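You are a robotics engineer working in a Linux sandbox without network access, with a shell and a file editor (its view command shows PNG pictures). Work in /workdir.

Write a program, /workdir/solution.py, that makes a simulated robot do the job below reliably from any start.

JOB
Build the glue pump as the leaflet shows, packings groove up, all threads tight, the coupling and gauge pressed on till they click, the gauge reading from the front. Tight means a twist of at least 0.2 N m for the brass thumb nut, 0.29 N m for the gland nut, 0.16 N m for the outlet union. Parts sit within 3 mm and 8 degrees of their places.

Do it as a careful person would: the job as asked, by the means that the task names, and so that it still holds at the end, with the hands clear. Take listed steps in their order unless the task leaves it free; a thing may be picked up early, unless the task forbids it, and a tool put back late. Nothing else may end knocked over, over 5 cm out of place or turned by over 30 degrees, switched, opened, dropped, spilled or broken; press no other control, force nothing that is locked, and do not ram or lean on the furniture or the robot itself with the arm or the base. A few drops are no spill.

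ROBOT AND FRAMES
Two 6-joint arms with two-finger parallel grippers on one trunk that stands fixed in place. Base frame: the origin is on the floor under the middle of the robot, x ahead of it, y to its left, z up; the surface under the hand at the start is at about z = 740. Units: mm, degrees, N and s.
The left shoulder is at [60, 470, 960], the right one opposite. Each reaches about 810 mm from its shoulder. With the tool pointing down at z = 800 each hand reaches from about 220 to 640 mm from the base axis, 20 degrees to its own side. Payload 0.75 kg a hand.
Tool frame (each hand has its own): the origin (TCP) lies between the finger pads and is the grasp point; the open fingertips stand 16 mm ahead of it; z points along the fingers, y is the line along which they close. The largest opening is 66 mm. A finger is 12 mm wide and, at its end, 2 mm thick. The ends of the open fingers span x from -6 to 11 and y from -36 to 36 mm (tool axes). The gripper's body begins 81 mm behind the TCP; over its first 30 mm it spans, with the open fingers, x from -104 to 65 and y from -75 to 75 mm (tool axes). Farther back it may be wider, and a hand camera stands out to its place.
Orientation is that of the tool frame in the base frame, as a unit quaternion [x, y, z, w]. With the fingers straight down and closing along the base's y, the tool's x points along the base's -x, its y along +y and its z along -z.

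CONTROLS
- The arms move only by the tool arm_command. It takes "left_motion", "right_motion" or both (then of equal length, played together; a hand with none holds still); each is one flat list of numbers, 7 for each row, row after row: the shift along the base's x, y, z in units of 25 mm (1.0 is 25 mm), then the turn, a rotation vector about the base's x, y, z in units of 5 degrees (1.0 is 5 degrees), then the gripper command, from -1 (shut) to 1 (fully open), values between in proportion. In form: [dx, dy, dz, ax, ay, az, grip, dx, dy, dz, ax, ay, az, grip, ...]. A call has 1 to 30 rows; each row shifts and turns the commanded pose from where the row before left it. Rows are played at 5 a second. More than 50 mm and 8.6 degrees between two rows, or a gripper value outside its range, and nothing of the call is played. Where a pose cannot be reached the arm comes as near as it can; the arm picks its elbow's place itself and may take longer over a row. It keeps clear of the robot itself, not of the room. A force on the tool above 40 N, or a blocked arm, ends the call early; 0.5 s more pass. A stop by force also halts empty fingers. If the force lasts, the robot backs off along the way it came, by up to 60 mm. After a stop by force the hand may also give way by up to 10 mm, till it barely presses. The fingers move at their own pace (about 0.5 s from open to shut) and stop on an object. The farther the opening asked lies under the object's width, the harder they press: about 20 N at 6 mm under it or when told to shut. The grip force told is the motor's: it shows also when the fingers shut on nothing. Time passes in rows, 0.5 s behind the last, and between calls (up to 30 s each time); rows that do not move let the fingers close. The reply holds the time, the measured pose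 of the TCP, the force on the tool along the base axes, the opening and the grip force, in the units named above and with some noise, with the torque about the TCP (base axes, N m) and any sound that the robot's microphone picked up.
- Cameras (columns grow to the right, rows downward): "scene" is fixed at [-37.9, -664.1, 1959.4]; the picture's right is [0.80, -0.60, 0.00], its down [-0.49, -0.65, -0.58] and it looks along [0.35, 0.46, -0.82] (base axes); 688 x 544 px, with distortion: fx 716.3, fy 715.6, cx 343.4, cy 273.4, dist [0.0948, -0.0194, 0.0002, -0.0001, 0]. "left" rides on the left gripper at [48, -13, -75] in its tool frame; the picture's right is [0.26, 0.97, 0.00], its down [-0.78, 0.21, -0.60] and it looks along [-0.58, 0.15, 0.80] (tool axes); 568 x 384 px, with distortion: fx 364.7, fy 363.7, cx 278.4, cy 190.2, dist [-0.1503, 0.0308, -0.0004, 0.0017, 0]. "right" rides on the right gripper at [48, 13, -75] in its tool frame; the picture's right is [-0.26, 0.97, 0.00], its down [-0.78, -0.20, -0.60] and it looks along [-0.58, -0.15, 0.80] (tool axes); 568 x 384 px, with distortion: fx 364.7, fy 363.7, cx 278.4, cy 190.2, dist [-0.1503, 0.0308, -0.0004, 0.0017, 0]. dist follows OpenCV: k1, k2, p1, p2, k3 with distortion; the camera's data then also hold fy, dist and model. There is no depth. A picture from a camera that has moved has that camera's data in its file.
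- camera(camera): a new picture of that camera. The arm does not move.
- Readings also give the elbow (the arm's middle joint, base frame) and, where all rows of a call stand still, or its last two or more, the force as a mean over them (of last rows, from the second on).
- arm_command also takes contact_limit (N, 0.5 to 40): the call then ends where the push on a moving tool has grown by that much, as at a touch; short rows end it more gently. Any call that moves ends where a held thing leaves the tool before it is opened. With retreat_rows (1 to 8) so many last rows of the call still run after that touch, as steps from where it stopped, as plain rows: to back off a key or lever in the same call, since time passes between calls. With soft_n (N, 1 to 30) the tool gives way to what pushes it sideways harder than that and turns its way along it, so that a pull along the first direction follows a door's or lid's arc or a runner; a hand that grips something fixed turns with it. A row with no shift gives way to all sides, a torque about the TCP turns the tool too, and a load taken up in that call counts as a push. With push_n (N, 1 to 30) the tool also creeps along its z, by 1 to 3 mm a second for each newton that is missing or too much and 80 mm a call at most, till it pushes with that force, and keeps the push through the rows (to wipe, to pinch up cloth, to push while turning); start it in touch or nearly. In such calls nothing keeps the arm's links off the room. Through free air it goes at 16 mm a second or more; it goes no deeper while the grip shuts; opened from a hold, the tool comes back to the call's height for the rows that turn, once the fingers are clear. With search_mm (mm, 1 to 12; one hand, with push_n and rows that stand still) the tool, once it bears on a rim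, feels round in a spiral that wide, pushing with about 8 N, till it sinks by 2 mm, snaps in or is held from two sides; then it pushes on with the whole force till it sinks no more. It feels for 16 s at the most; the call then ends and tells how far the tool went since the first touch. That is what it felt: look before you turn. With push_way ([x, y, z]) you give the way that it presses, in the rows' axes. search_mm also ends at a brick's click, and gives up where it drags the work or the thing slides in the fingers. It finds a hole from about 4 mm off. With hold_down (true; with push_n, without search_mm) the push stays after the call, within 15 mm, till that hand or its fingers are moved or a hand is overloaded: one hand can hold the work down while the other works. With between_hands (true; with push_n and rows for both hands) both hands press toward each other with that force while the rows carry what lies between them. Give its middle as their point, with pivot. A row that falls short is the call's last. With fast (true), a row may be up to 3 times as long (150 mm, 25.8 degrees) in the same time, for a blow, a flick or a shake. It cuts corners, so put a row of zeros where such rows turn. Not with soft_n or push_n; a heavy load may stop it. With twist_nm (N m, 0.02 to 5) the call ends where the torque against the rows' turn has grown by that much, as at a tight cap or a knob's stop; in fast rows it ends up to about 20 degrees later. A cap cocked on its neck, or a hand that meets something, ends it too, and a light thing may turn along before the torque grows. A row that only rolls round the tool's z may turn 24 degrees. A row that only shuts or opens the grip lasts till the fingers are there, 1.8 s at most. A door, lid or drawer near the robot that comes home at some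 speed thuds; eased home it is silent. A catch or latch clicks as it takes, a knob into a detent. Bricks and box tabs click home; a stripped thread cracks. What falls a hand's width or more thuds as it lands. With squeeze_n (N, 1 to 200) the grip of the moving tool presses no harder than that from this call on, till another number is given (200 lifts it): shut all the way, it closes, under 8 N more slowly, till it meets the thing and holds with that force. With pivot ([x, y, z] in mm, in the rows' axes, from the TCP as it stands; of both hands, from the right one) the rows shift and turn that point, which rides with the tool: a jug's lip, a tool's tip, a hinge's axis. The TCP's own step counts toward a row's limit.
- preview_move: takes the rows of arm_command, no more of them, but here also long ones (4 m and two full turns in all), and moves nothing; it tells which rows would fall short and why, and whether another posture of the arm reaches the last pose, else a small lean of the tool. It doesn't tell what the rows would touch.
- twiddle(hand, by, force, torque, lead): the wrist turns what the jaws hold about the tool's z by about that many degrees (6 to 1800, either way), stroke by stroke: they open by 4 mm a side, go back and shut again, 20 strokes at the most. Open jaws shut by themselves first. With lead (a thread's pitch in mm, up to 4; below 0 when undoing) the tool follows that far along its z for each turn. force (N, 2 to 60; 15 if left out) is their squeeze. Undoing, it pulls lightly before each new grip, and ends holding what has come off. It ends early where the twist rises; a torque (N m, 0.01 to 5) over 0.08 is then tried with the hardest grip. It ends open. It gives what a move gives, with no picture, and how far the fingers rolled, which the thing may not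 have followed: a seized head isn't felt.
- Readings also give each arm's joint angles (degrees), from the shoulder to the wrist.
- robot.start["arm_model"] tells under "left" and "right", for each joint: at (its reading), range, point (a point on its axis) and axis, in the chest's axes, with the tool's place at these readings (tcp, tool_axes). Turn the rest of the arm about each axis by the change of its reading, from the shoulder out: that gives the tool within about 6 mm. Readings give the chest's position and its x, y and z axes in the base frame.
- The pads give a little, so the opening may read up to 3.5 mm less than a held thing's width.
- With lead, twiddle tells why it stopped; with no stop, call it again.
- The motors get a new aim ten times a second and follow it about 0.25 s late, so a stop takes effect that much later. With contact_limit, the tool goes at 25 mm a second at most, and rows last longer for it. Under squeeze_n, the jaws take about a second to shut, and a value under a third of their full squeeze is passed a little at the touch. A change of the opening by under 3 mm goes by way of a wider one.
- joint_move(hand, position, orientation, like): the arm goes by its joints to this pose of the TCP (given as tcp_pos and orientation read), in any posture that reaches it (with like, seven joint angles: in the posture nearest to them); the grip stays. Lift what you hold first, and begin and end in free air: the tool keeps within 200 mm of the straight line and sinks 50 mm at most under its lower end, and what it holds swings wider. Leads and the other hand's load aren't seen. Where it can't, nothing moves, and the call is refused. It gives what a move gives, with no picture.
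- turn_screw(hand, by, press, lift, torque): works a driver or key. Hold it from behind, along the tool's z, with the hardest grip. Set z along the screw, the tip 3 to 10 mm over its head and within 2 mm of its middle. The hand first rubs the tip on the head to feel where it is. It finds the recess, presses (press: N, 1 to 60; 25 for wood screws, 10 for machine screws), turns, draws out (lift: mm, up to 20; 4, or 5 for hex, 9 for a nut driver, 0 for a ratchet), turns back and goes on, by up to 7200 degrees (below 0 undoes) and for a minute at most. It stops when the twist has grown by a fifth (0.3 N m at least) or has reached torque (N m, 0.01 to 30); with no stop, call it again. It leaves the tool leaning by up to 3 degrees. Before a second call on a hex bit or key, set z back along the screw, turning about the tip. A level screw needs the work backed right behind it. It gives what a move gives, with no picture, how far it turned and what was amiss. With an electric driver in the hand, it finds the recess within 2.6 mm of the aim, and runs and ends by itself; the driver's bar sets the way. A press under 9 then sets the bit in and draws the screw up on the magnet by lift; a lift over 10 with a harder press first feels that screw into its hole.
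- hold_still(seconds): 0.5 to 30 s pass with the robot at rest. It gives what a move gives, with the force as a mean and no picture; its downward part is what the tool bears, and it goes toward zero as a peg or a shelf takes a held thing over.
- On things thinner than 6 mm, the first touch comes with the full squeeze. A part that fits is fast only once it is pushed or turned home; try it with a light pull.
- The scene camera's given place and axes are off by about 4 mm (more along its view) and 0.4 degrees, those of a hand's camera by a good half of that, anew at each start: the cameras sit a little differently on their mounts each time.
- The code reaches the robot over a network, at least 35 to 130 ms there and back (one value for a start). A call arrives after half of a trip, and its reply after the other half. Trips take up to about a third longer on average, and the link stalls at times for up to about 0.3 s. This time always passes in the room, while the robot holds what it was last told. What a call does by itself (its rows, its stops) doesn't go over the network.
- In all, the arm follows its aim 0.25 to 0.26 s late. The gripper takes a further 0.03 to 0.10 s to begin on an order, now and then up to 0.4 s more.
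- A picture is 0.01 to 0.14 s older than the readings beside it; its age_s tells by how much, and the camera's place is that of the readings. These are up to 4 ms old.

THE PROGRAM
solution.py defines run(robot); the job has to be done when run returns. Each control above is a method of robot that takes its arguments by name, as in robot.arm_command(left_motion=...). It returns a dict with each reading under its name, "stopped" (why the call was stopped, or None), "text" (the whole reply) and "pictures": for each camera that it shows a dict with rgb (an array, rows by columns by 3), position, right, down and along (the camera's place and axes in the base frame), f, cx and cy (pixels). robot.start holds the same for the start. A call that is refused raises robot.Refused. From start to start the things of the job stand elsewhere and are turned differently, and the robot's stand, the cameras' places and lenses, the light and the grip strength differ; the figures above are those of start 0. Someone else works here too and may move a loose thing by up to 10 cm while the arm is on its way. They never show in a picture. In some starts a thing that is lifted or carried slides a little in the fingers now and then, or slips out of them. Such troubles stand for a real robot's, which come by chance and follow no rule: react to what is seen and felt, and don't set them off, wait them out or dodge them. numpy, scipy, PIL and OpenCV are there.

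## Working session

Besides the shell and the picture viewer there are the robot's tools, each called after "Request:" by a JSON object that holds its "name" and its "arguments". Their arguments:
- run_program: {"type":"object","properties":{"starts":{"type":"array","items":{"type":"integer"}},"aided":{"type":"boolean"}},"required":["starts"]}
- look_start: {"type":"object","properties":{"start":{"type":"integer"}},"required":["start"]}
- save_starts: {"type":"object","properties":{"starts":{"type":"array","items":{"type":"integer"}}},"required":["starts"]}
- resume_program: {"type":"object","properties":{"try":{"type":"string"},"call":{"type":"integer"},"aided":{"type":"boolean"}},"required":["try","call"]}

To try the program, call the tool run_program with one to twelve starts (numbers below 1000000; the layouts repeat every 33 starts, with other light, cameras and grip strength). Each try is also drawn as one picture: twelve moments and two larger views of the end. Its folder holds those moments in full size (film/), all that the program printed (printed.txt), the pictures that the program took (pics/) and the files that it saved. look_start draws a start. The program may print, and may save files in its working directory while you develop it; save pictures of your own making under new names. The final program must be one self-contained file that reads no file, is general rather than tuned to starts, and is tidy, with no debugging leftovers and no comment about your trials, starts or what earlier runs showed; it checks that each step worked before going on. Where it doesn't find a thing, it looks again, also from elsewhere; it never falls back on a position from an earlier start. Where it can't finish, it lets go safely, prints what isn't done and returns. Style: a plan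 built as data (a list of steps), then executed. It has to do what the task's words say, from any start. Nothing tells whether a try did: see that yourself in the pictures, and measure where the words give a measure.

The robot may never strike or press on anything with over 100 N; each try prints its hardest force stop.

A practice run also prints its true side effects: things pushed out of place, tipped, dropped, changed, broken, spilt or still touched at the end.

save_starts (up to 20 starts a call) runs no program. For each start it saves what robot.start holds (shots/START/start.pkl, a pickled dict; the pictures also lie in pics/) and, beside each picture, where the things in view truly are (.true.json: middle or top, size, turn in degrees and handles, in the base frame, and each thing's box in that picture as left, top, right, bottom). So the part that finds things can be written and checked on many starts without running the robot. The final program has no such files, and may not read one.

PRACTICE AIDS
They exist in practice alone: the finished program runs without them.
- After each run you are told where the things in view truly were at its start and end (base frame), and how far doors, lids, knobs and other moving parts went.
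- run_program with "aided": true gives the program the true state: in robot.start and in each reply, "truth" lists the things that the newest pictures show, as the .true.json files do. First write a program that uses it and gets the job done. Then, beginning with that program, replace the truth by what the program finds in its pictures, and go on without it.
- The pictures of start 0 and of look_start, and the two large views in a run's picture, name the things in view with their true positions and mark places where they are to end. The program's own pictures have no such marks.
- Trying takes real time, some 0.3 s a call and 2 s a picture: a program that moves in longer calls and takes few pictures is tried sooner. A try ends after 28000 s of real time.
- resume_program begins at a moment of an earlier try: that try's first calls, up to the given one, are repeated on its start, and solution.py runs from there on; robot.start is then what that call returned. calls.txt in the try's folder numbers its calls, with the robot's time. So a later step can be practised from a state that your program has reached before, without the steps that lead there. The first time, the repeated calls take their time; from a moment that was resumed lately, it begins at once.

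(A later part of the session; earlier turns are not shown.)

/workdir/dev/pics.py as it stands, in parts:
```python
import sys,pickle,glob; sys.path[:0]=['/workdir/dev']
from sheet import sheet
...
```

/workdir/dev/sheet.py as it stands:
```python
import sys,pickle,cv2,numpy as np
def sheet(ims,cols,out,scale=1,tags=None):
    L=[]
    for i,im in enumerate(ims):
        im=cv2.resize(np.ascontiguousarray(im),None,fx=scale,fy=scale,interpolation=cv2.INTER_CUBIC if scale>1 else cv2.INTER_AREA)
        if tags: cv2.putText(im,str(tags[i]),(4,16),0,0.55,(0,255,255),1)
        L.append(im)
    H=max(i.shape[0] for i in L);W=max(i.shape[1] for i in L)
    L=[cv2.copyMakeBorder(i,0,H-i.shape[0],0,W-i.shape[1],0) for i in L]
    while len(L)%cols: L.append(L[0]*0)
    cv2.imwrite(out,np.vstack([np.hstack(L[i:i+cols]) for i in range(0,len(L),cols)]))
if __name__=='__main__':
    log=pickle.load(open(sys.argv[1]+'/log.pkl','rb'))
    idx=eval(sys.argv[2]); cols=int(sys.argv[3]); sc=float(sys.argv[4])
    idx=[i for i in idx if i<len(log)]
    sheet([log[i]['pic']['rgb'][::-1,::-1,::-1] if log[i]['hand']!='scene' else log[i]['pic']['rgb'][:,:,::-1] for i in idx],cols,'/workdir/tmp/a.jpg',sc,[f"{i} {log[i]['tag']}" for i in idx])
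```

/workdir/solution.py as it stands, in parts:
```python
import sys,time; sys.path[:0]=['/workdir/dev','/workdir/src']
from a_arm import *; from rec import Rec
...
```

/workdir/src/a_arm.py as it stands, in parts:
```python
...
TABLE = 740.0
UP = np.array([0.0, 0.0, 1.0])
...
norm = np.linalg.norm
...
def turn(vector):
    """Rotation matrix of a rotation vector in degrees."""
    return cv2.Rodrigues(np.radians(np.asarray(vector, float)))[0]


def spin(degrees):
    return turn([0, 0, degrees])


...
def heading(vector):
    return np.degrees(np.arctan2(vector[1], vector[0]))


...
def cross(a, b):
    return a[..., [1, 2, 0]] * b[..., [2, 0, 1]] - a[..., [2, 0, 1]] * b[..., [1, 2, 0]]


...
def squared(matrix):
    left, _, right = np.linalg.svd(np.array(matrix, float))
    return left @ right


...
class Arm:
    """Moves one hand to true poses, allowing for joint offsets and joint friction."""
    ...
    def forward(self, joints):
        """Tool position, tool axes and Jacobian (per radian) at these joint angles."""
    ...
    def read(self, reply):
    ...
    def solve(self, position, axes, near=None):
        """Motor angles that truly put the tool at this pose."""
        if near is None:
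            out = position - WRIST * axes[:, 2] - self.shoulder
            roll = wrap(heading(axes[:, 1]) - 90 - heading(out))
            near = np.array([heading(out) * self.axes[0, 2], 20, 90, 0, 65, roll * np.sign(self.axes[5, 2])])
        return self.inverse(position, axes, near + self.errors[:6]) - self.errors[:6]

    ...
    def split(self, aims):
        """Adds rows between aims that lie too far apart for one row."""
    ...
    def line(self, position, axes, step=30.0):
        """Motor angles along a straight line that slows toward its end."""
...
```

View /workdir/tmp/a.jpg

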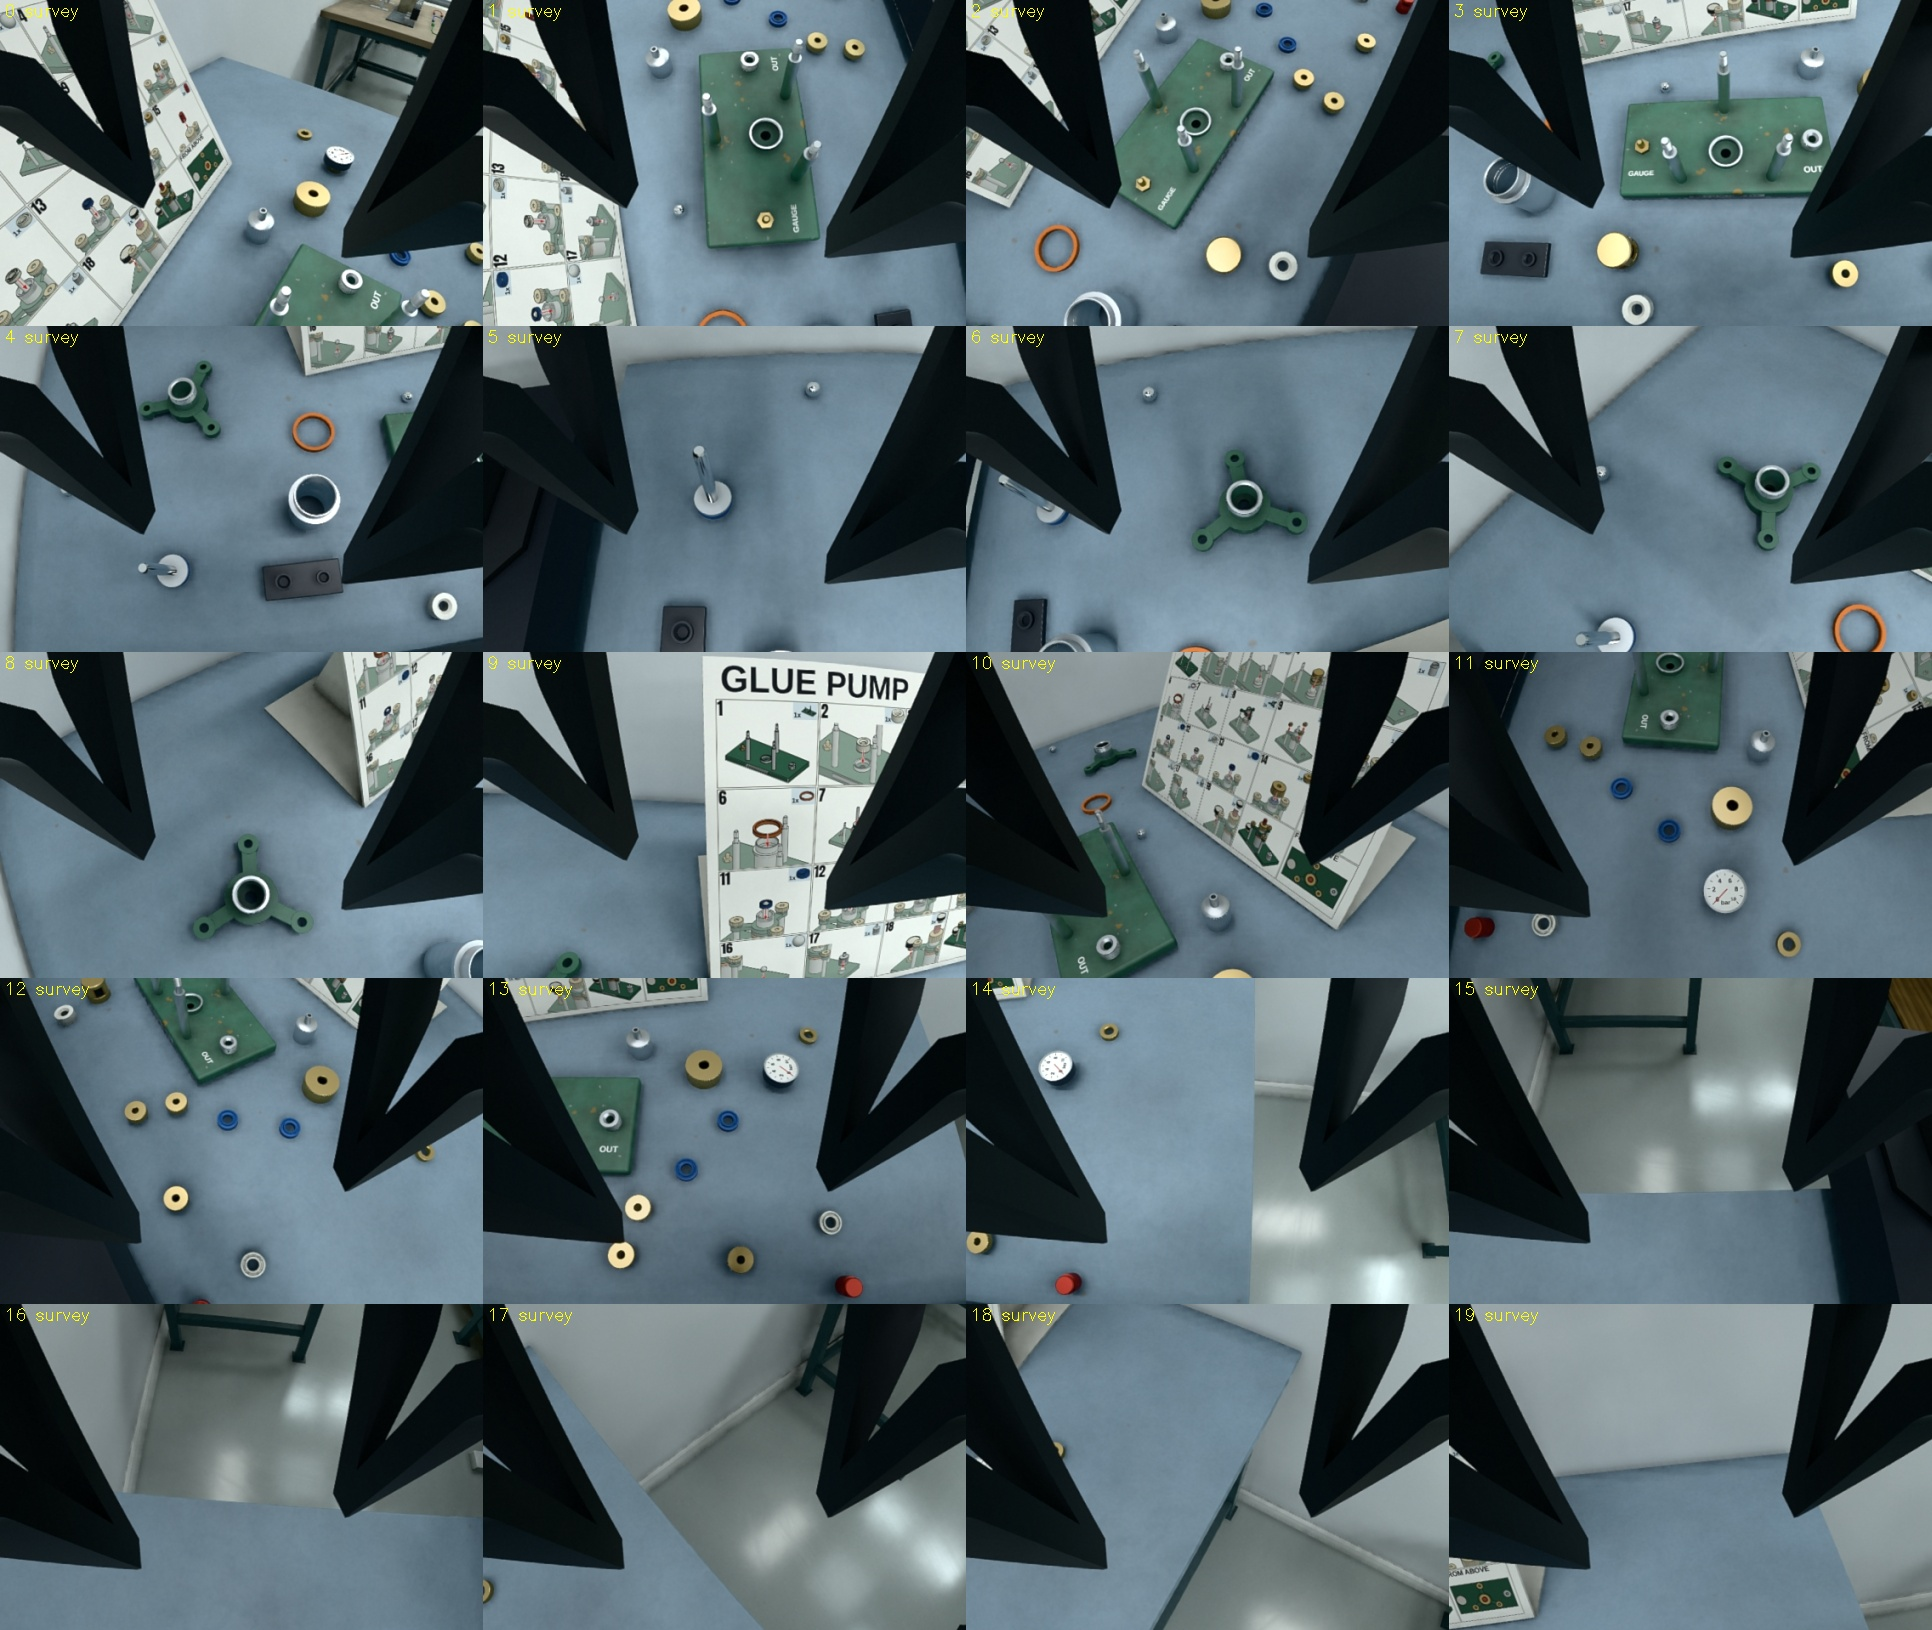

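```bash
cd /workdir && cat > tmp/col.py <<'E'
import sys,pickle,glob; sys.path[:0]=['dev','src']
import numpy as np,cv2
from sheet import sheet
np.set_printoptions(suppress=True,precision=2,linewidth=170)
ims=[];tags=[]
for f in sorted(glob.glob('runs/014*/log.pkl')):
    st,log,D=pickle.load(open(f,'rb'))
    for h in('left','right'):
        P=[r['pictures'][h] for n,t,kw,r in log if n=='camera' and kw['camera']==h and t=='survey']
        out=[]
        for p in P[1:5]:
            L=np.log(p['rgb'][::4,::4].reshape(-1,3)+6.); a=L[:,0]-L[:,1]; b=L[:,2]-L[:,1]; ok=(b-a>0.15)&(L[:,1]>4.2)&(b-a<.6)&(a>-.35)
            out.append([np.median(a[ok]),np.median(b[ok]),np.exp(np.median(L[ok,1]))])
        out=np.array(out); print(f[9:-8],h,out[:,0],out[:,1],out[:,2].round(),P[0]['f'],P[0]['cx'],P[0]['cy'])
        ims.append(P[3]['rgb'][::-1,::-1,::-1]); tags.append(f[9:-8]+h)
print({k:v for k,v in P[0].items() if k!='rgb'})
sheet(ims[:16],4,'tmp/a.jpg',.8,tags)
E
python3 tmp/col.py
```

```text
start14 left [-0.17 -0.17 -0.18 -0.18] [0.08 0.08 0.08 0.08] [166. 168. 153. 157.] 364.7 278.4 190.2
start14 right [-0.2  -0.2  -0.19 -0.19] [0.1  0.09 0.09 0.09] [151. 154. 153. 161.] 364.7 278.4 190.2
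start16 left [-0.12 -0.12 -0.12 -0.13] [0.06 0.06 0.06 0.06] [147. 161. 157. 163.] 364.7 278.4 190.2
start16 right [-0.11 -0.11 -0.11 -0.11] [0.06 0.06 0.06 0.05] [210. 230. 233. 231.] 364.7 278.4 190.2
start19 left [-0.18 -0.18 -0.19 -0.19] [0.1 0.1 0.1 0.1] [148. 139. 142. 131.] 364.7 278.4 190.2
start19 right [-0.19 -0.19 -0.19 -0.18] [0.1 0.1 0.1 0.1] [115. 141. 124. 155.] 364.7 278.4 190.2
start25 left [-0.15 -0.15 -0.15 -0.16] [0.09 0.09 0.1  0.1 ] [173. 160. 151. 153.] 364.7 278.4 190.2
start25 right [-0.13 -0.13 -0.13 -0.12] [0.08 0.08 0.08 0.07] [139. 140. 139. 150.] 364.7 278.4 190.2
start26 left [-0.14 -0.15 -0.15 -0.15] [0.03 0.04 0.03 0.04] [102. 102.  96.  93.] 364.7 278.4 190.2
start26 right [-0.12 -0.12 -0.12 -0.12] [0.05 0.05 0.05 0.05] [186. 185. 185. 196.] 364.7 278.4 190.2
start28 left [-0.11 -0.11 -0.11 -0.11] [0.05 0.05 0.05 0.05] [119. 122. 152. 127.] 364.7 278.4 190.2
start28 right [-0.12 -0.12 -0.11 -0.11] [0.07 0.07 0.06 0.06] [161. 155. 164. 163.] 364.7 278.4 190.2
start32 left [-0.16 -0.23 -0.23 -0.2 ] [ 0.09  0.16 -0.06  0.  ] [115. 110.  69.  78.] 364.7 278.4 190.2
start32 right [-0.17 -0.17 -0.18 -0.19] [0.12 0.1  0.11 0.15] [137. 133. 123. 126.] 364.7 278.4 190.2
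start5 left [-0.15 -0.09 -0.1  -0.09] [0.03 0.07 0.06 0.06] [107. 150. 149. 175.] 364.7 278.4 190.2
start5 right [-0.09 -0.09 -0.09 -0.09] [0.07 0.07 0.07 0.07] [176. 177. 182. 188.] 364.7 278.4 190.2
start9 left [-0.14 -0.14 -0.14 -0.15] [0.08 0.08 0.08 0.09] [179. 184. 164. 172.] 364.7 278.4 190.2
start9 right [-0.14 -0.16 -0.17 -0.17] [0.09 0.1  0.13 0.16] [96. 88. 94. 94.] 364.7 278.4 190.2
{'position': array([ 433.2, -198.8, 1041.8]), 'right': array([-0.87,  0.49,  0.08]), 'down': array([0.36, 0.52, 0.77]), 'along': array([ 0.33,  0.7 , -0.63]), 'f': 364.7, 'cx': 278.4, 'cy': 190.2, 'fy': 363.7, 'dist': array([-0.15,  0.03, -0.  ,  0.  ,  0.  ]), 'model': 'radial', 'age_s': 0.113}
```

View /workdir/tmp/a.jpg

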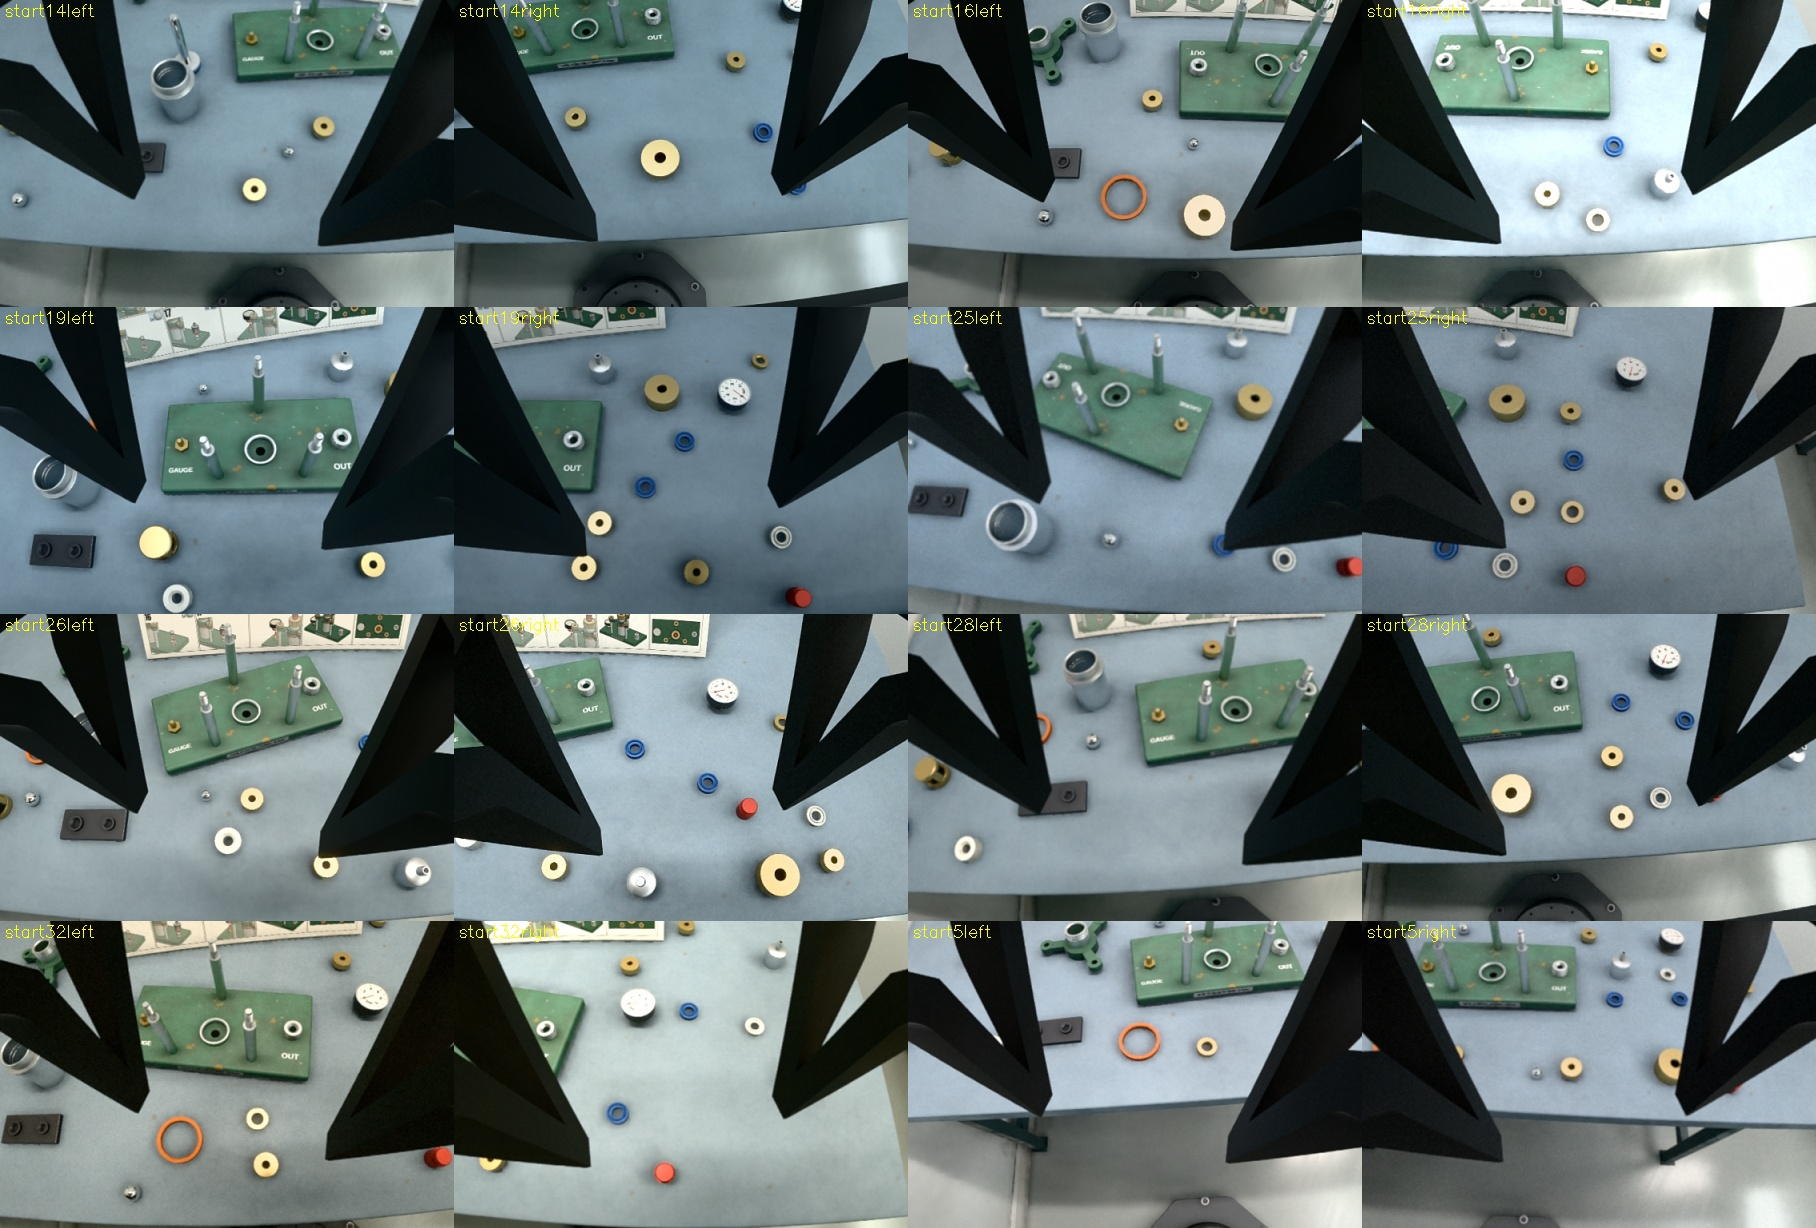

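```bash
cd /workdir && cat > src/b_shapes.py <<'E'
from a_arm import *


# ------------------------------------------------------------------ the parts

class Kind:
    """A sort of part: turned profiles of (radius, height), listed from the bore over the top and down."""

    def __init__(self, name, colour=None, face=None, profile=(), ball=0.0, pieces=(), lines=()):
        self.name, self.colour, self.face, self.ball = name, colour, face, ball
        if ball:
            angles = np.linspace(0, np.pi, 9)
            profile = [(0.97 * ball * np.sin(a), ball * (1 + 0.97 * np.cos(a)), 0) for a in angles]
        self.cones, self.rings = np.zeros((0, 6)), np.zeros((0, 6))
        self.lines = np.array(lines, float).reshape(-1, 6)
        if len(profile):
            corners = np.array([corner[:2] for corner in profile], float)
            along = np.diff(corners, axis=0)
            out = along[:, ::-1] * [-1, 1] / norm(along, axis=1)[:, None]
            out = np.vstack([out[:1], out[:-1] + out[1:], out[-1:]])
            sharp = [len(corner) == 2 and corner[0] > 0 for corner in profile]
            self.cones = np.c_[0 * along, corners[:-1], corners[1:]]
            self.rings = np.c_[0 * corners, corners, out / norm(out, axis=1)[:, None]][sharp]
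        for piece, (x, y) in pieces:
            self.cones = np.vstack([self.cones, piece.cones + [x, y, 0, 0, 0, 0]])
            self.rings = np.vstack([self.rings, piece.rings + [x, y, 0, 0, 0, 0]])
        self.round = not pieces
        self.height = self.cones[:, 3].max()
        self.radius = (norm(self.cones[:, :2], axis=1) + self.cones[:, [2, 4]].max(1)).max()
        self.mark = np.array([0, 0, face[0] if face else self.height])

    def blocks(self, starts, ways):
        """Which of these rays, in the part's own frame, hit it."""
        cx, cy, r0, z0, r1, z1 = self.cones.T
        (x, y, z), (dx, dy, dz) = starts.T[:, :, None], ways.T[:, :, None]
        x, y, flat = x - cx, y - cy, z0 == z1
        slope = (r1 - r0) / np.where(flat, 1, z1 - z0)
        r, dr = r0 + slope * (z - z0), slope * dz
        a, b, c = dx * dx + dy * dy - dr * dr + 1e-12, x * dx + y * dy - r * dr, x * x + y * y - r * r
        root = np.sqrt(np.maximum(b * b - a * c, 0))
        t = (z0 - z) / (dz + 1e-12)
        r = np.hypot(x + t * dx, y + t * dy)
        hit = flat & (t > 0) & ((r - r0) * (r - r1) <= 0)
        for t in (-b - root) / a, (-b + root) / a:
            hit |= ~flat & (root > 0) & (t > 0) & ((z + t * dz - z0) * (z + t * dz - z1) <= 0)
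        return hit.any(1)

    def outline(self, eye, step):
        """Points and tangents of the edges that show from eye, in the part's own frame."""
        edges = []
        for x, y, r, z, out, up in self.rings:
            count = max(10, int(2 * np.pi * r / step))
            angles = (np.arange(count) + 0.5) * 2 * np.pi / count
            radial = np.c_[np.cos(angles), np.sin(angles), 0 * angles]
            edges.append(np.c_[radial * r + [x, y, z], cross(UP, radial), radial * out + up * UP])
        lines = [(line[:3], line[3:], UP) for line in self.lines]
        for x, y, r, top, r1, bottom in self.cones:
            away = eye[:2] - [x, y]
            if r == r1 and top - bottom > 4 and norm(away) > 1.3 * r:
                for side in -1, 1:
                    radial = spin(heading(away) + side * np.degrees(np.arccos(r / norm(away))))[:, 0]
                    lines.append((radial * r + [x, y, bottom], radial * r + [x, y, top], radial))
        for start, end, out in lines:
            count = max(1, int(norm(end - start) / step / 2))
            points = start + (np.arange(count)[:, None] + 0.5) / count * (end - start)
            edges.append(np.c_[points, np.tile(np.r_[(end - start) / norm(end - start), out], (count, 1))])
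        if self.ball:
            toward = eye - self.ball * UP
            sine, toward = self.ball / norm(toward), toward / norm(toward)
            first = cross(toward, np.array([0.6, 0.8, 0]))
            angles = np.linspace(0, 2 * np.pi, max(16, int(2 * np.pi * self.ball / step)), endpoint=False)[:, None]
            radial = (np.cos(angles) * first + np.sin(angles) * cross(toward, first)) / norm(first)
            out = radial * np.sqrt(1 - sine ** 2) + toward * sine
            edges.append(np.c_[self.ball * (UP + out), cross(toward, radial), out])
        points, tangents, out = np.split(np.vstack(edges), 3, axis=1)
        shows = ~self.blocks(points + 0.12 * out, eye - points)
        return points[shows], tangents[shows]


class Body:
    """A part at a place: base is the middle of its underside."""

    def __init__(self, kind, base, axes=np.eye(3)):
        self.kind, self.base, self.axes = kind, np.array(base, float), axes
        self.support = self.shown = 0.0

    def point(self, *local):
        return self.base + self.axes @ np.array(local, float)

    def mark(self):
        return self.point(*self.kind.mark)

    def blocks(self, points, eye):
        return self.kind.blocks((points - self.base) @ self.axes, (eye - points) @ self.axes)


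PACKING = [(6.4, 0), (6.4, 8), (8.4, 8), (9.7, 5, 0), (11.1, 8), (13, 8), (13, 0)]
SEAT = Kind("valve seat", "white", (16, 8.8, 15), [(5.8, 0), (5.8, 13), (8.8, 16), (15, 16), (15, 0)])
LARGE_BALL = Kind("large ball", "steel", (9.5, 0, 9.5), ball=9.5)
SMALL_BALL = Kind("small ball", "steel", (7, 0, 7), ball=7)
CAGE = Kind("ball cage", "brass", (34, 0, 17.6), [(0, 34), (17.2, 34), (18.5, 32.7), (18.5, 0)])
CYLINDER = Kind("cylinder", "steel", (76, 19.8, 22.3),
                [(19.8, 0, 0), (19.8, 76), (22.3, 76), (22.3, 61.5), (27, 61.5), (27, 58), (24, 58, 0), (24, 0)])
GASKET = Kind("gasket", "orange", (8, 22.6, 27.4), [(22.6, 0), (22.6, 8), (27.4, 8), (27.4, 0)])
PISTON = Kind("piston", "white", (16, 0, 19), [(0, 101), (4, 101), (6, 98), (6, 16), (19, 16), (19, 0)])
NUT = Kind("thumb nut", "brass", (15, 4.3, 13.2),
           [(4.3, 0, 0), (4.3, 15), (13.2, 15), (13.5, 5.5), (8.5, 5, 0), (8.5, 0)])
RING = Kind("support ring", "brass", (8, 6.6, 13), [(6.3, 0), (6.3, 7), (7.5, 8), (13, 8), (13, 0)])
BLUE = Kind("blue packing", "blue", (8, 6.4, 13), PACKING)
WHITE = Kind("white packing", "white", (8, 6.4, 13), PACKING)
GLAND = Kind("gland nut", "brass", (22, 6.7, 22.7), [(6.7, 16, 0), (6.7, 22), (22.8, 22), (22.8, 0)])
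COUPLING = Kind("coupling", "red", (25, 0, 10),
                [(0, 25), (10, 25), (10, 21.3), (8.5, 21.3, 0), (8.5, 17.4, 0), (11, 17.4), (11, 0)])
UNION = Kind("outlet union", "steel", (29, 0, 15), [(0, 45), (4, 45), (4, 31.5), (15, 29), (15, 0)])
GAUGE = Kind("gauge", "white", (30, 0, 19.5), [(0, 30), (19.5, 30), (21.5, 30.5), (21.5, 15), (11.5, 15, 0), (11.5, 0)])
BOX = Kind("stuffing box", "steel", (43, 14, 18), [(13.5, 14, 0), (13.5, 41.5), (15, 43), (18, 43), (18, 19, 0), (28.5, 19), (28.5, 0)])
EAR = Kind("ear", "green", (17.3, 4.8, 12.5), [(4.8, 6, 0), (4.8, 17.3), (12.5, 17.3), (12.5, 6)])
POCKET = Kind("pocket", "steel", (26.5, 15.5, 19), [(5.8, 20.5), (15.5, 20.5, 0), (15.5, 26.5), (19, 26.5), (19, 20)])
STUD = Kind("stud", "steel", (121, 0, 3.5), [(0, 121), (2.9, 121), (4, 119.5, 0), (4, 97, 0), (6.5, 97), (6.5, 20)])
BOSS = Kind("outlet boss", "steel", (34, 4.3, 11), [(4.3, 20, 0), (4.3, 32), (6.5, 34), (11, 34), (11, 20)])
NIPPLE = Kind("gauge nipple", "brass", (38, 0, 4.5), [(0, 38), (4.5, 38), (4.5, 25)])
CORNERS = [spin(angle)[:2, 0] * 58 for angle in (90, 210, 330)]
BOSS_AT, NIPPLE_AT = (97, 8.6), (-95, 9.6)
PLATE = [(-122, -49, 18), (122, -49, 18), (122, 71, 18), (-122, 71, 18)]
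CASTING = Kind("top casting", "steel", BOX.face, pieces=[(BOX, (0, 0))] + [(EAR, at) for at in CORNERS])
FOOT = Kind("pump foot", "steel", POCKET.face, lines=[a + b for a, b in zip(PLATE, PLATE[1:] + PLATE[:1])],
            pieces=[(POCKET, (0, 0)), (BOSS, BOSS_AT), (NIPPLE, NIPPLE_AT)] + [(STUD, at) for at in CORNERS])
LOOSE = {SEAT: 1, LARGE_BALL: 1, CAGE: 1, CYLINDER: 1, GASKET: 1, PISTON: 1, CASTING: 1, NUT: 3, RING: 1,
         BLUE: 2, WHITE: 1, GLAND: 1, COUPLING: 1, SMALL_BALL: 1, UNION: 1, GAUGE: 1}
E
cat > src/c_sight.py <<'E'
from b_shapes import *
from scipy import fft, special


# ------------------------------------------------------------------ the pictures

FINGER = np.array([(16, -0.3, 9.2, 0, 2), (-25, -17, 19, 3.5, 18), (-36, -21, 27, 4.5, 23),
                   (-48, -26, 30, 6, 26), (-58, -23, 24, 7, 26.5)])


def sample(picture, pixels):
    grid = pixels.reshape(-1, pixels.shape[-2], 2).astype(np.float32)
    found = cv2.remap(picture, grid, None, cv2.INTER_LINEAR, borderMode=cv2.BORDER_REPLICATE)
    return found.reshape(pixels.shape[:-1] + picture.shape[2:])


def edge_field(picture):
    """Each pixel's edge direction as a doubled angle, of length near 1 on a clear edge."""
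    dx, dy = (cv2.Sobel(picture, -1, a, 1 - a, scale=1 / 8) for a in (1, 0))
    xx, yy, xy = (cv2.transform(a * b, np.ones((1, 3))) for a, b in ((dx, dx), (dy, dy), (dx, dy)))
    return np.dstack([xx - yy, 2 * xy]) / (xx + yy + 50)[..., None]


class View:
    """One picture of a hand's camera, and where that camera truly was."""

    def __init__(self, arm, picture):
        self.arm, self.joints, self.opening, self.rgb = arm, arm.joints.copy(), arm.opening, picture["rgb"]
        self.focus = np.array([picture["f"], picture.get("fy", picture["f"])])
        self.middle, self.lens = np.array([picture["cx"], picture["cy"]]), np.array(picture["dist"], float)
        at, axes, _ = arm.forward(self.joints)
        self.mount = (axes.T @ (picture["position"] - at),
                      axes.T @ squared([picture["right"], picture["down"], picture["along"]]).T)
        self.place()
        self.free = self.beside_fingers()

    def place(self):
        errors = self.arm.errors
        self.at, self.hand, self.jacobian = self.arm.forward(self.joints + errors[:6])
        self.eye = self.at + self.hand @ (self.mount[0] + errors[6:9])
        self.axes = self.hand @ turn(errors[9:12]) @ self.mount[1]

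    @property
    def picture(self):
        return cv2.GaussianBlur(self.rgb.astype(np.float32), (0, 0), 0.7)

    def pixels(self, points):
        local = (points - self.eye) @ self.axes
        x, y = (np.clip(local[..., k] / np.maximum(local[..., 2], 1), -1.5, 1.5) for k in (0, 1))
        (k1, k2, p1, p2, k3), r = self.lens, x * x + y * y
        gain = 1 + r * (k1 + r * (k2 + r * k3)) + 2 * (p1 * y + p2 * x)
        return np.stack([x * gain + p2 * r, y * gain + p1 * r], -1) * self.focus + self.middle

    def beside_fingers(self):
        free = np.zeros(self.rgb.shape[:2], np.uint8)
        free[1:-1, 1:-1] = 1
        for side in -1, 1:
            for pair in zip(FINGER, FINGER[1:]):
                corners = np.array([(x, side * (self.opening / 2 + y), row[0])
                                    for row in pair for x in row[1:3] for y in row[3:]])
                hull = cv2.convexHull(self.pixels(self.at + corners @ self.hand.T).astype(np.int32))
                cv2.fillConvexPoly(free, hull, 0)
        return cv2.erode(free, cv2.getStructuringElement(cv2.MORPH_ELLIPSE, (11, 11)))

    def shows(self, pixels):
        return sample(self.free, pixels) > 0

    def edges(self, body, others=(), spacing=3.0):
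        """The body's visible edge points, their pixels, the normals there, and the visible share."""
        step = spacing * norm(body.mark() - self.eye) / self.focus[0]
        points, tangents = body.kind.outline((self.eye - body.base) @ body.axes, step)
        points, tangents = body.base + points @ body.axes.T, tangents @ body.axes.T
        pixels = self.pixels(points)
        along = self.pixels(points + 0.1 * tangents) - pixels
        normals = along[:, ::-1] * [-1, 1] / (norm(along, axis=1)[:, None] + 1e-9)
        keep = self.shows(pixels)
        for other in others:
            keep[keep] = ~other.blocks(points[keep] + 0.004 * (self.eye - points[keep]), self.eye)
        return points[keep], pixels[keep], normals[keep], keep.mean()

    def search(self, field, body, others, reach):
        """The shift of the body, across the line of sight, that lays its edges on the picture's."""
        _, pixels, normals, _ = self.edges(body, others, 4.0)
        if len(pixels) < 8:
            return 0.0, np.zeros(3)
        depth = (body.mark() - self.eye) @ self.axes[:, 2]
        reach = int(reach * self.focus[0] / depth) + 2
        steps = np.arange(-reach, reach + 1, 1 + reach // 16)
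        shifts = np.stack(np.meshgrid(steps, steps), -1).reshape(-1, 2)
        doubled = np.c_[normals[:, 0] ** 2 - normals[:, 1] ** 2, 2 * normals.prod(1)]
        scores = (sample(field, pixels + shifts[:, None]) * doubled).sum(2).mean(1)
        best = np.argmax(scores - 0.03 * (norm(shifts, axis=1) / reach) ** 2)
        level = np.eye(3)[:2]
        rates = self.pixels(body.mark() + level) - self.pixels(body.mark())
        return scores[best], np.linalg.lstsq(rates.T, shifts[best], rcond=None)[0] @ level

    def nearest_edges(self, picture, pixels, normals, width):
        """How far along each normal the picture's edge lies, and how clear it is."""
        offsets = np.arange(-width - 1.5, width + 1.51, 0.5)
        across, along = pixels[:, None] + offsets[:, None] * normals[:, None], normals[:, None, ::-1] * [1, -1]
        profile = sum(sample(picture, across + k * along) for k in (-1, 0, 1)) / 3
        slope, offsets = norm(profile[:, 2:] - profile[:, :-2], axis=2), offsets[2:-2]
        before, here, after = slope[:, :-2], slope[:, 1:-1], slope[:, 2:]
        merit = (here >= before) * (here > after) * np.sqrt(here) * np.exp(-(offsets / width) ** 2)
        best = np.arange(len(merit)), merit.argmax(1)
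        before, here, after, found = before[best], here[best], after[best], merit[best] > 0
        miss = offsets[best[1]] + found * 0.25 * (before - after) / np.minimum(before - 2 * here + after, -1e-6)
        return miss, found * here ** 2 / (here ** 2 + 64)

    def fit(self, guess, others=(), reach=0.0, doubt=(5, 5, 0.01, 0.01, 0.01, 3), frame=np.eye(3)):
        """The pose near guess that the picture shows. doubt: mm along and degrees about frame's axes."""
        picture, body = self.picture, Body(guess.kind, guess.base, guess.axes)
        if reach:
            body.base += self.search(cv2.GaussianBlur(edge_field(picture), (0, 0), 1), body, others, reach)[1]
        prior, moved = np.diag(np.r_[doubt[:3], np.radians(doubt[3:])] ** -2.0), np.zeros(6)
        for width in 3.5, 2.5, 2.0, 1.5, 1.5:
            points, pixels, normals, body.shown = self.edges(body, others)
            if len(points) < 12:
                body.support = 0.0
                return body
            miss, clear = self.nearest_edges(picture, pixels, normals, width)
            rates = np.stack([((self.pixels(points + 0.01 * way) - pixels) * normals).sum(1) for way in np.eye(3)], 1)
            mark = body.mark()
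            rates = 100 * np.c_[rates @ frame, cross(points - mark, rates) @ frame]
            step = np.zeros(6)
            for _ in range(3):
                weights = clear / (1 + ((miss - rates @ step) / (0.4 * width)) ** 2) / 4
                step = np.linalg.solve((rates.T * weights) @ rates + prior, (rates.T * weights) @ miss - prior @ moved)
            moved += step
            rotation = turn(np.degrees(frame @ step[3:]))
            body.axes, body.base = rotation @ body.axes, mark + frame @ step[:3] + rotation @ (body.base - mark)
            body.support = np.mean(clear * np.exp(-(miss - rates @ step) ** 2))
        return body

    def candidates(self, kinds, table_tint):
        """Places on the table where a round top face of these kinds seems to lie."""
        height, size = self.eye[2] - TABLE, 600
        scale, nadir = height / 300, self.eye[:2]
        ahead = self.axes[:2, 2] / max(-self.axes[2, 2], 0.5)
        corner = nadir + ahead * height * 0.8 - size / 2 * scale
        grid = np.dstack([*np.meshgrid(np.arange(size), np.arange(size), indexing="ij")]) * scale + corner
        pixels = self.pixels(np.dstack([grid, np.full((size, size), TABLE)]))
        flat, free = sample(self.picture, pixels), self.shows(pixels)
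        kx, ky = np.meshgrid(fft.fftfreq(size), fft.rfftfreq(size), indexing="ij")
        k, angle = (2 * np.pi * np.hypot(kx, ky) + 1e-6).astype(np.float32), np.arctan2(ky, kx).astype(np.float32)
        field, soft = edge_field(flat) * free[..., None], np.exp(-0.3 * k * k)
        edges = soft * (fft.rfft2(field[..., 1]) * np.sin(2 * angle) - fft.rfft2(field[..., 0]) * np.cos(2 * angle))
        tints = {name: soft * fft.rfft2(like * free) for name, like in likeness(flat, table_tint).items()}
        for kind in kinds:
            z, inner, outer = kind.face
            grow = height / (height - z)
            radii = [r * grow / scale * k for r in (inner, outer) if r]
            rings = fft.irfft2(edges * sum(special.j0(x) - 2 * special.j1(x) / x for x in radii)) / len(radii)
            tint = fft.irfft2(tints[kind.colour] * special.j0((inner + outer) / 2 * grow / scale * k))
            score = rings * (0.25 + 0.75 * tint)
            peaks = np.argwhere((score == cv2.dilate(score, np.ones((15, 15)))) & (score > 0.2))
            for peak in sorted(peaks, key=lambda at: -score[tuple(at)])[:LOOSE.get(kind, 1) + 2]:
                yield score[tuple(peak)], Body(kind, [*nadir + (grid[tuple(peak)] - nadir) / grow, TABLE])


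def tint_of(rgb):
    """Redness and blueness against green, which do not change with the brightness."""
    logs = np.log(np.asarray(rgb, np.float32) + 8)
    return logs[..., [0, 2]] - logs[..., 1:2]


def likeness(rgb, table_tint):
    """How much each pixel looks like each of the materials."""
    red, blue = np.moveaxis(tint_of(rgb) - np.float32(table_tint), -1, 0)
    glare = np.clip((rgb.min(-1) - 205) / 30, 0, 1)

    def within(value, low, high, soft=0.06):
        return np.clip(np.minimum(value - low, high - value) / soft + 0.5, 0, 1)

    return {"table": within(red, -0.13, 0.08, 0.04) * within(blue, -0.07, 0.1, 0.04),
            "steel": within(red, -0.2, 0.24) * within(blue, -0.2, 0.15),
            "white": np.maximum(within(red - blue, 0.09, 0.42) * within(blue, -0.24, 0.03), glare),
            "brass": np.maximum(within(red, 0.1, 0.55) * within(blue, -1.4, -0.2), 0.7 * glare),
            "orange": within(red, 0.5, 1.3) * within(blue, -1.5, -0.33),
            "red": within(red, 0.7, 3) * within(blue, -0.35, 0.3),
            "blue": within(red, -2, -0.25) * within(blue, 0.15, 1),
            "green": within(red, -0.8, -0.04) * within(blue, -0.6, -0.16)}
E
cat > dev/data.py <<'E'
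import sys,pickle,glob,time; sys.path[:0]=['/workdir/dev','/workdir/src','/workdir/tmp']
from c_sight import *
from sheet import sheet
np.set_printoptions(suppress=True,precision=2,linewidth=190)
NAMES={'pump foot':FOOT,'ceramic valve seat':SEAT,'large steel ball':LARGE_BALL,'brass ball cage':CAGE,'pump cylinder':CYLINDER,'orange gasket':GASKET,'pump piston':PISTON,'top casting':CASTING,'support ring':RING,'blue packing':BLUE,'white packing':WHITE,'small steel ball':SMALL_BALL,'brass thumb nut':NUT,'gland nut':GLAND,'red rod coupling':COUPLING,'outlet union':UNION,'pressure gauge':GAUGE}
class R: pass
def load(run,tags=('survey',)):
    st,log,D=pickle.load(open(glob.glob(f'/workdir/runs/{run}/log.pkl')[0],'rb')); r=R(); r.start=st
    A={h:Arm(r,h,np.zeros(12)) for h in('left','right')}; V=[]; T={}
    for n,t,kw,rep in log:
        for th in rep.get('truth',[]): T[(th['name'],round(th['centre'][0]),round(th['centre'][1]))]=th
        if n=='camera' and kw['camera']!='scene' and (tags is None or t in tags):
            a=A[kw['camera']]; a.read(rep); V.append(View(a,rep['pictures'][kw['camera']])); V[-1].tag=t
    return A,V,list(T.values())
def draw(v,bodies,sc=1,label=None,others=()):
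    im=cv2.resize(np.ascontiguousarray(v.rgb[::-1,::-1,::-1]),None,fx=sc,fy=sc,interpolation=cv2.INTER_CUBIC); W=np.array([567,383])
    for b in bodies:
        for p in v.edges(b,[o for o in others if o is not b])[1]: cv2.circle(im,tuple(((W-p+.5)*sc*16-8).astype(int).tolist()),8,(255,0,255),-1,cv2.LINE_AA,4)
        if label: cv2.putText(im,label(b),tuple(((W-v.pixels(b.mark()))*sc+[12,-4]).astype(int).tolist()),0,.4,(0,255,255),1)
    return im
E
cat > tmp/t1.py <<'E'
import sys; sys.path[:0]=['dev']
from data import *
def table_tint(V):
    g=np.array([(x,y,TABLE) for x in range(330,600,10) for y in range(-350,500,10)],float); t=[]
    for v in V:
        p=v.pixels(g); t.append(tint_of(sample(v.rgb,p))[v.shows(p)&(norm(g-v.eye,axis=1)<450)])
    return np.median(np.vstack(t),0)
if __name__=='__main__':
  A,V,T=load(sys.argv[1]); ims=[]
  tt={a:table_tint([v for v in V if v.arm is a]) for a in A.values()}; print(tt.values())
  for i in eval(sys.argv[2]):
    v=V[i]; t0=time.time(); C=list(v.candidates([k for k in LOOSE]+[POCKET,BOSS],tt[v.arm])); t1=time.time(); B=[]
    for s,b in C:
        k=b.kind
        if k is CASTING: b.kind=BOX
        b=v.fit(b,reach=2,doubt=(5,5,3,1,1,1)); b.s=s; B.append(b)
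    B.sort(key=lambda b:-b.s*b.support); K=[]
    for b in B:
        if all(norm(v.pixels(b.mark())-v.pixels(k.mark()))>12 for k in K): K.append(b)
    print(i,len(C),round(t1-t0,2),round(time.time()-t1,2))
    ims.append(draw(v,[b for b in K if b.s*b.support>.08],1.1,lambda b:f'{b.kind.name[:7]} {b.s*100:.0f} {b.support*100:.0f}'))
  sheet(ims,3,'tmp/a.jpg')
E
python3 tmp/t1.py 014_start19 "[1,2,3,4,6,10,11,12,13]"
```

```text
Traceback (most recent call last):
  File "/workdir/tmp/t1.py", line 9, in <module>
    A,V,T=load(sys.argv[1]); ims=[]
          ~~~~^^^^^^^^^^^^^
  File "/workdir/dev/data.py", line 13, in load
    a=A[kw['camera']]; a.read(rep); V.append(View(a,rep['pictures'][kw['camera']])); V[-1].tag=t
                       ~~~~~~^^^^^
  File "/workdir/src/a_arm.py", line 105, in read
    self.read_pose = (np.array(reply[self.name + "_tcp_pos"]),
                               ~~~~~^^^^^^^^^^^^^^^^^^^^^^^^
KeyError: 'left_tcp_pos'
```

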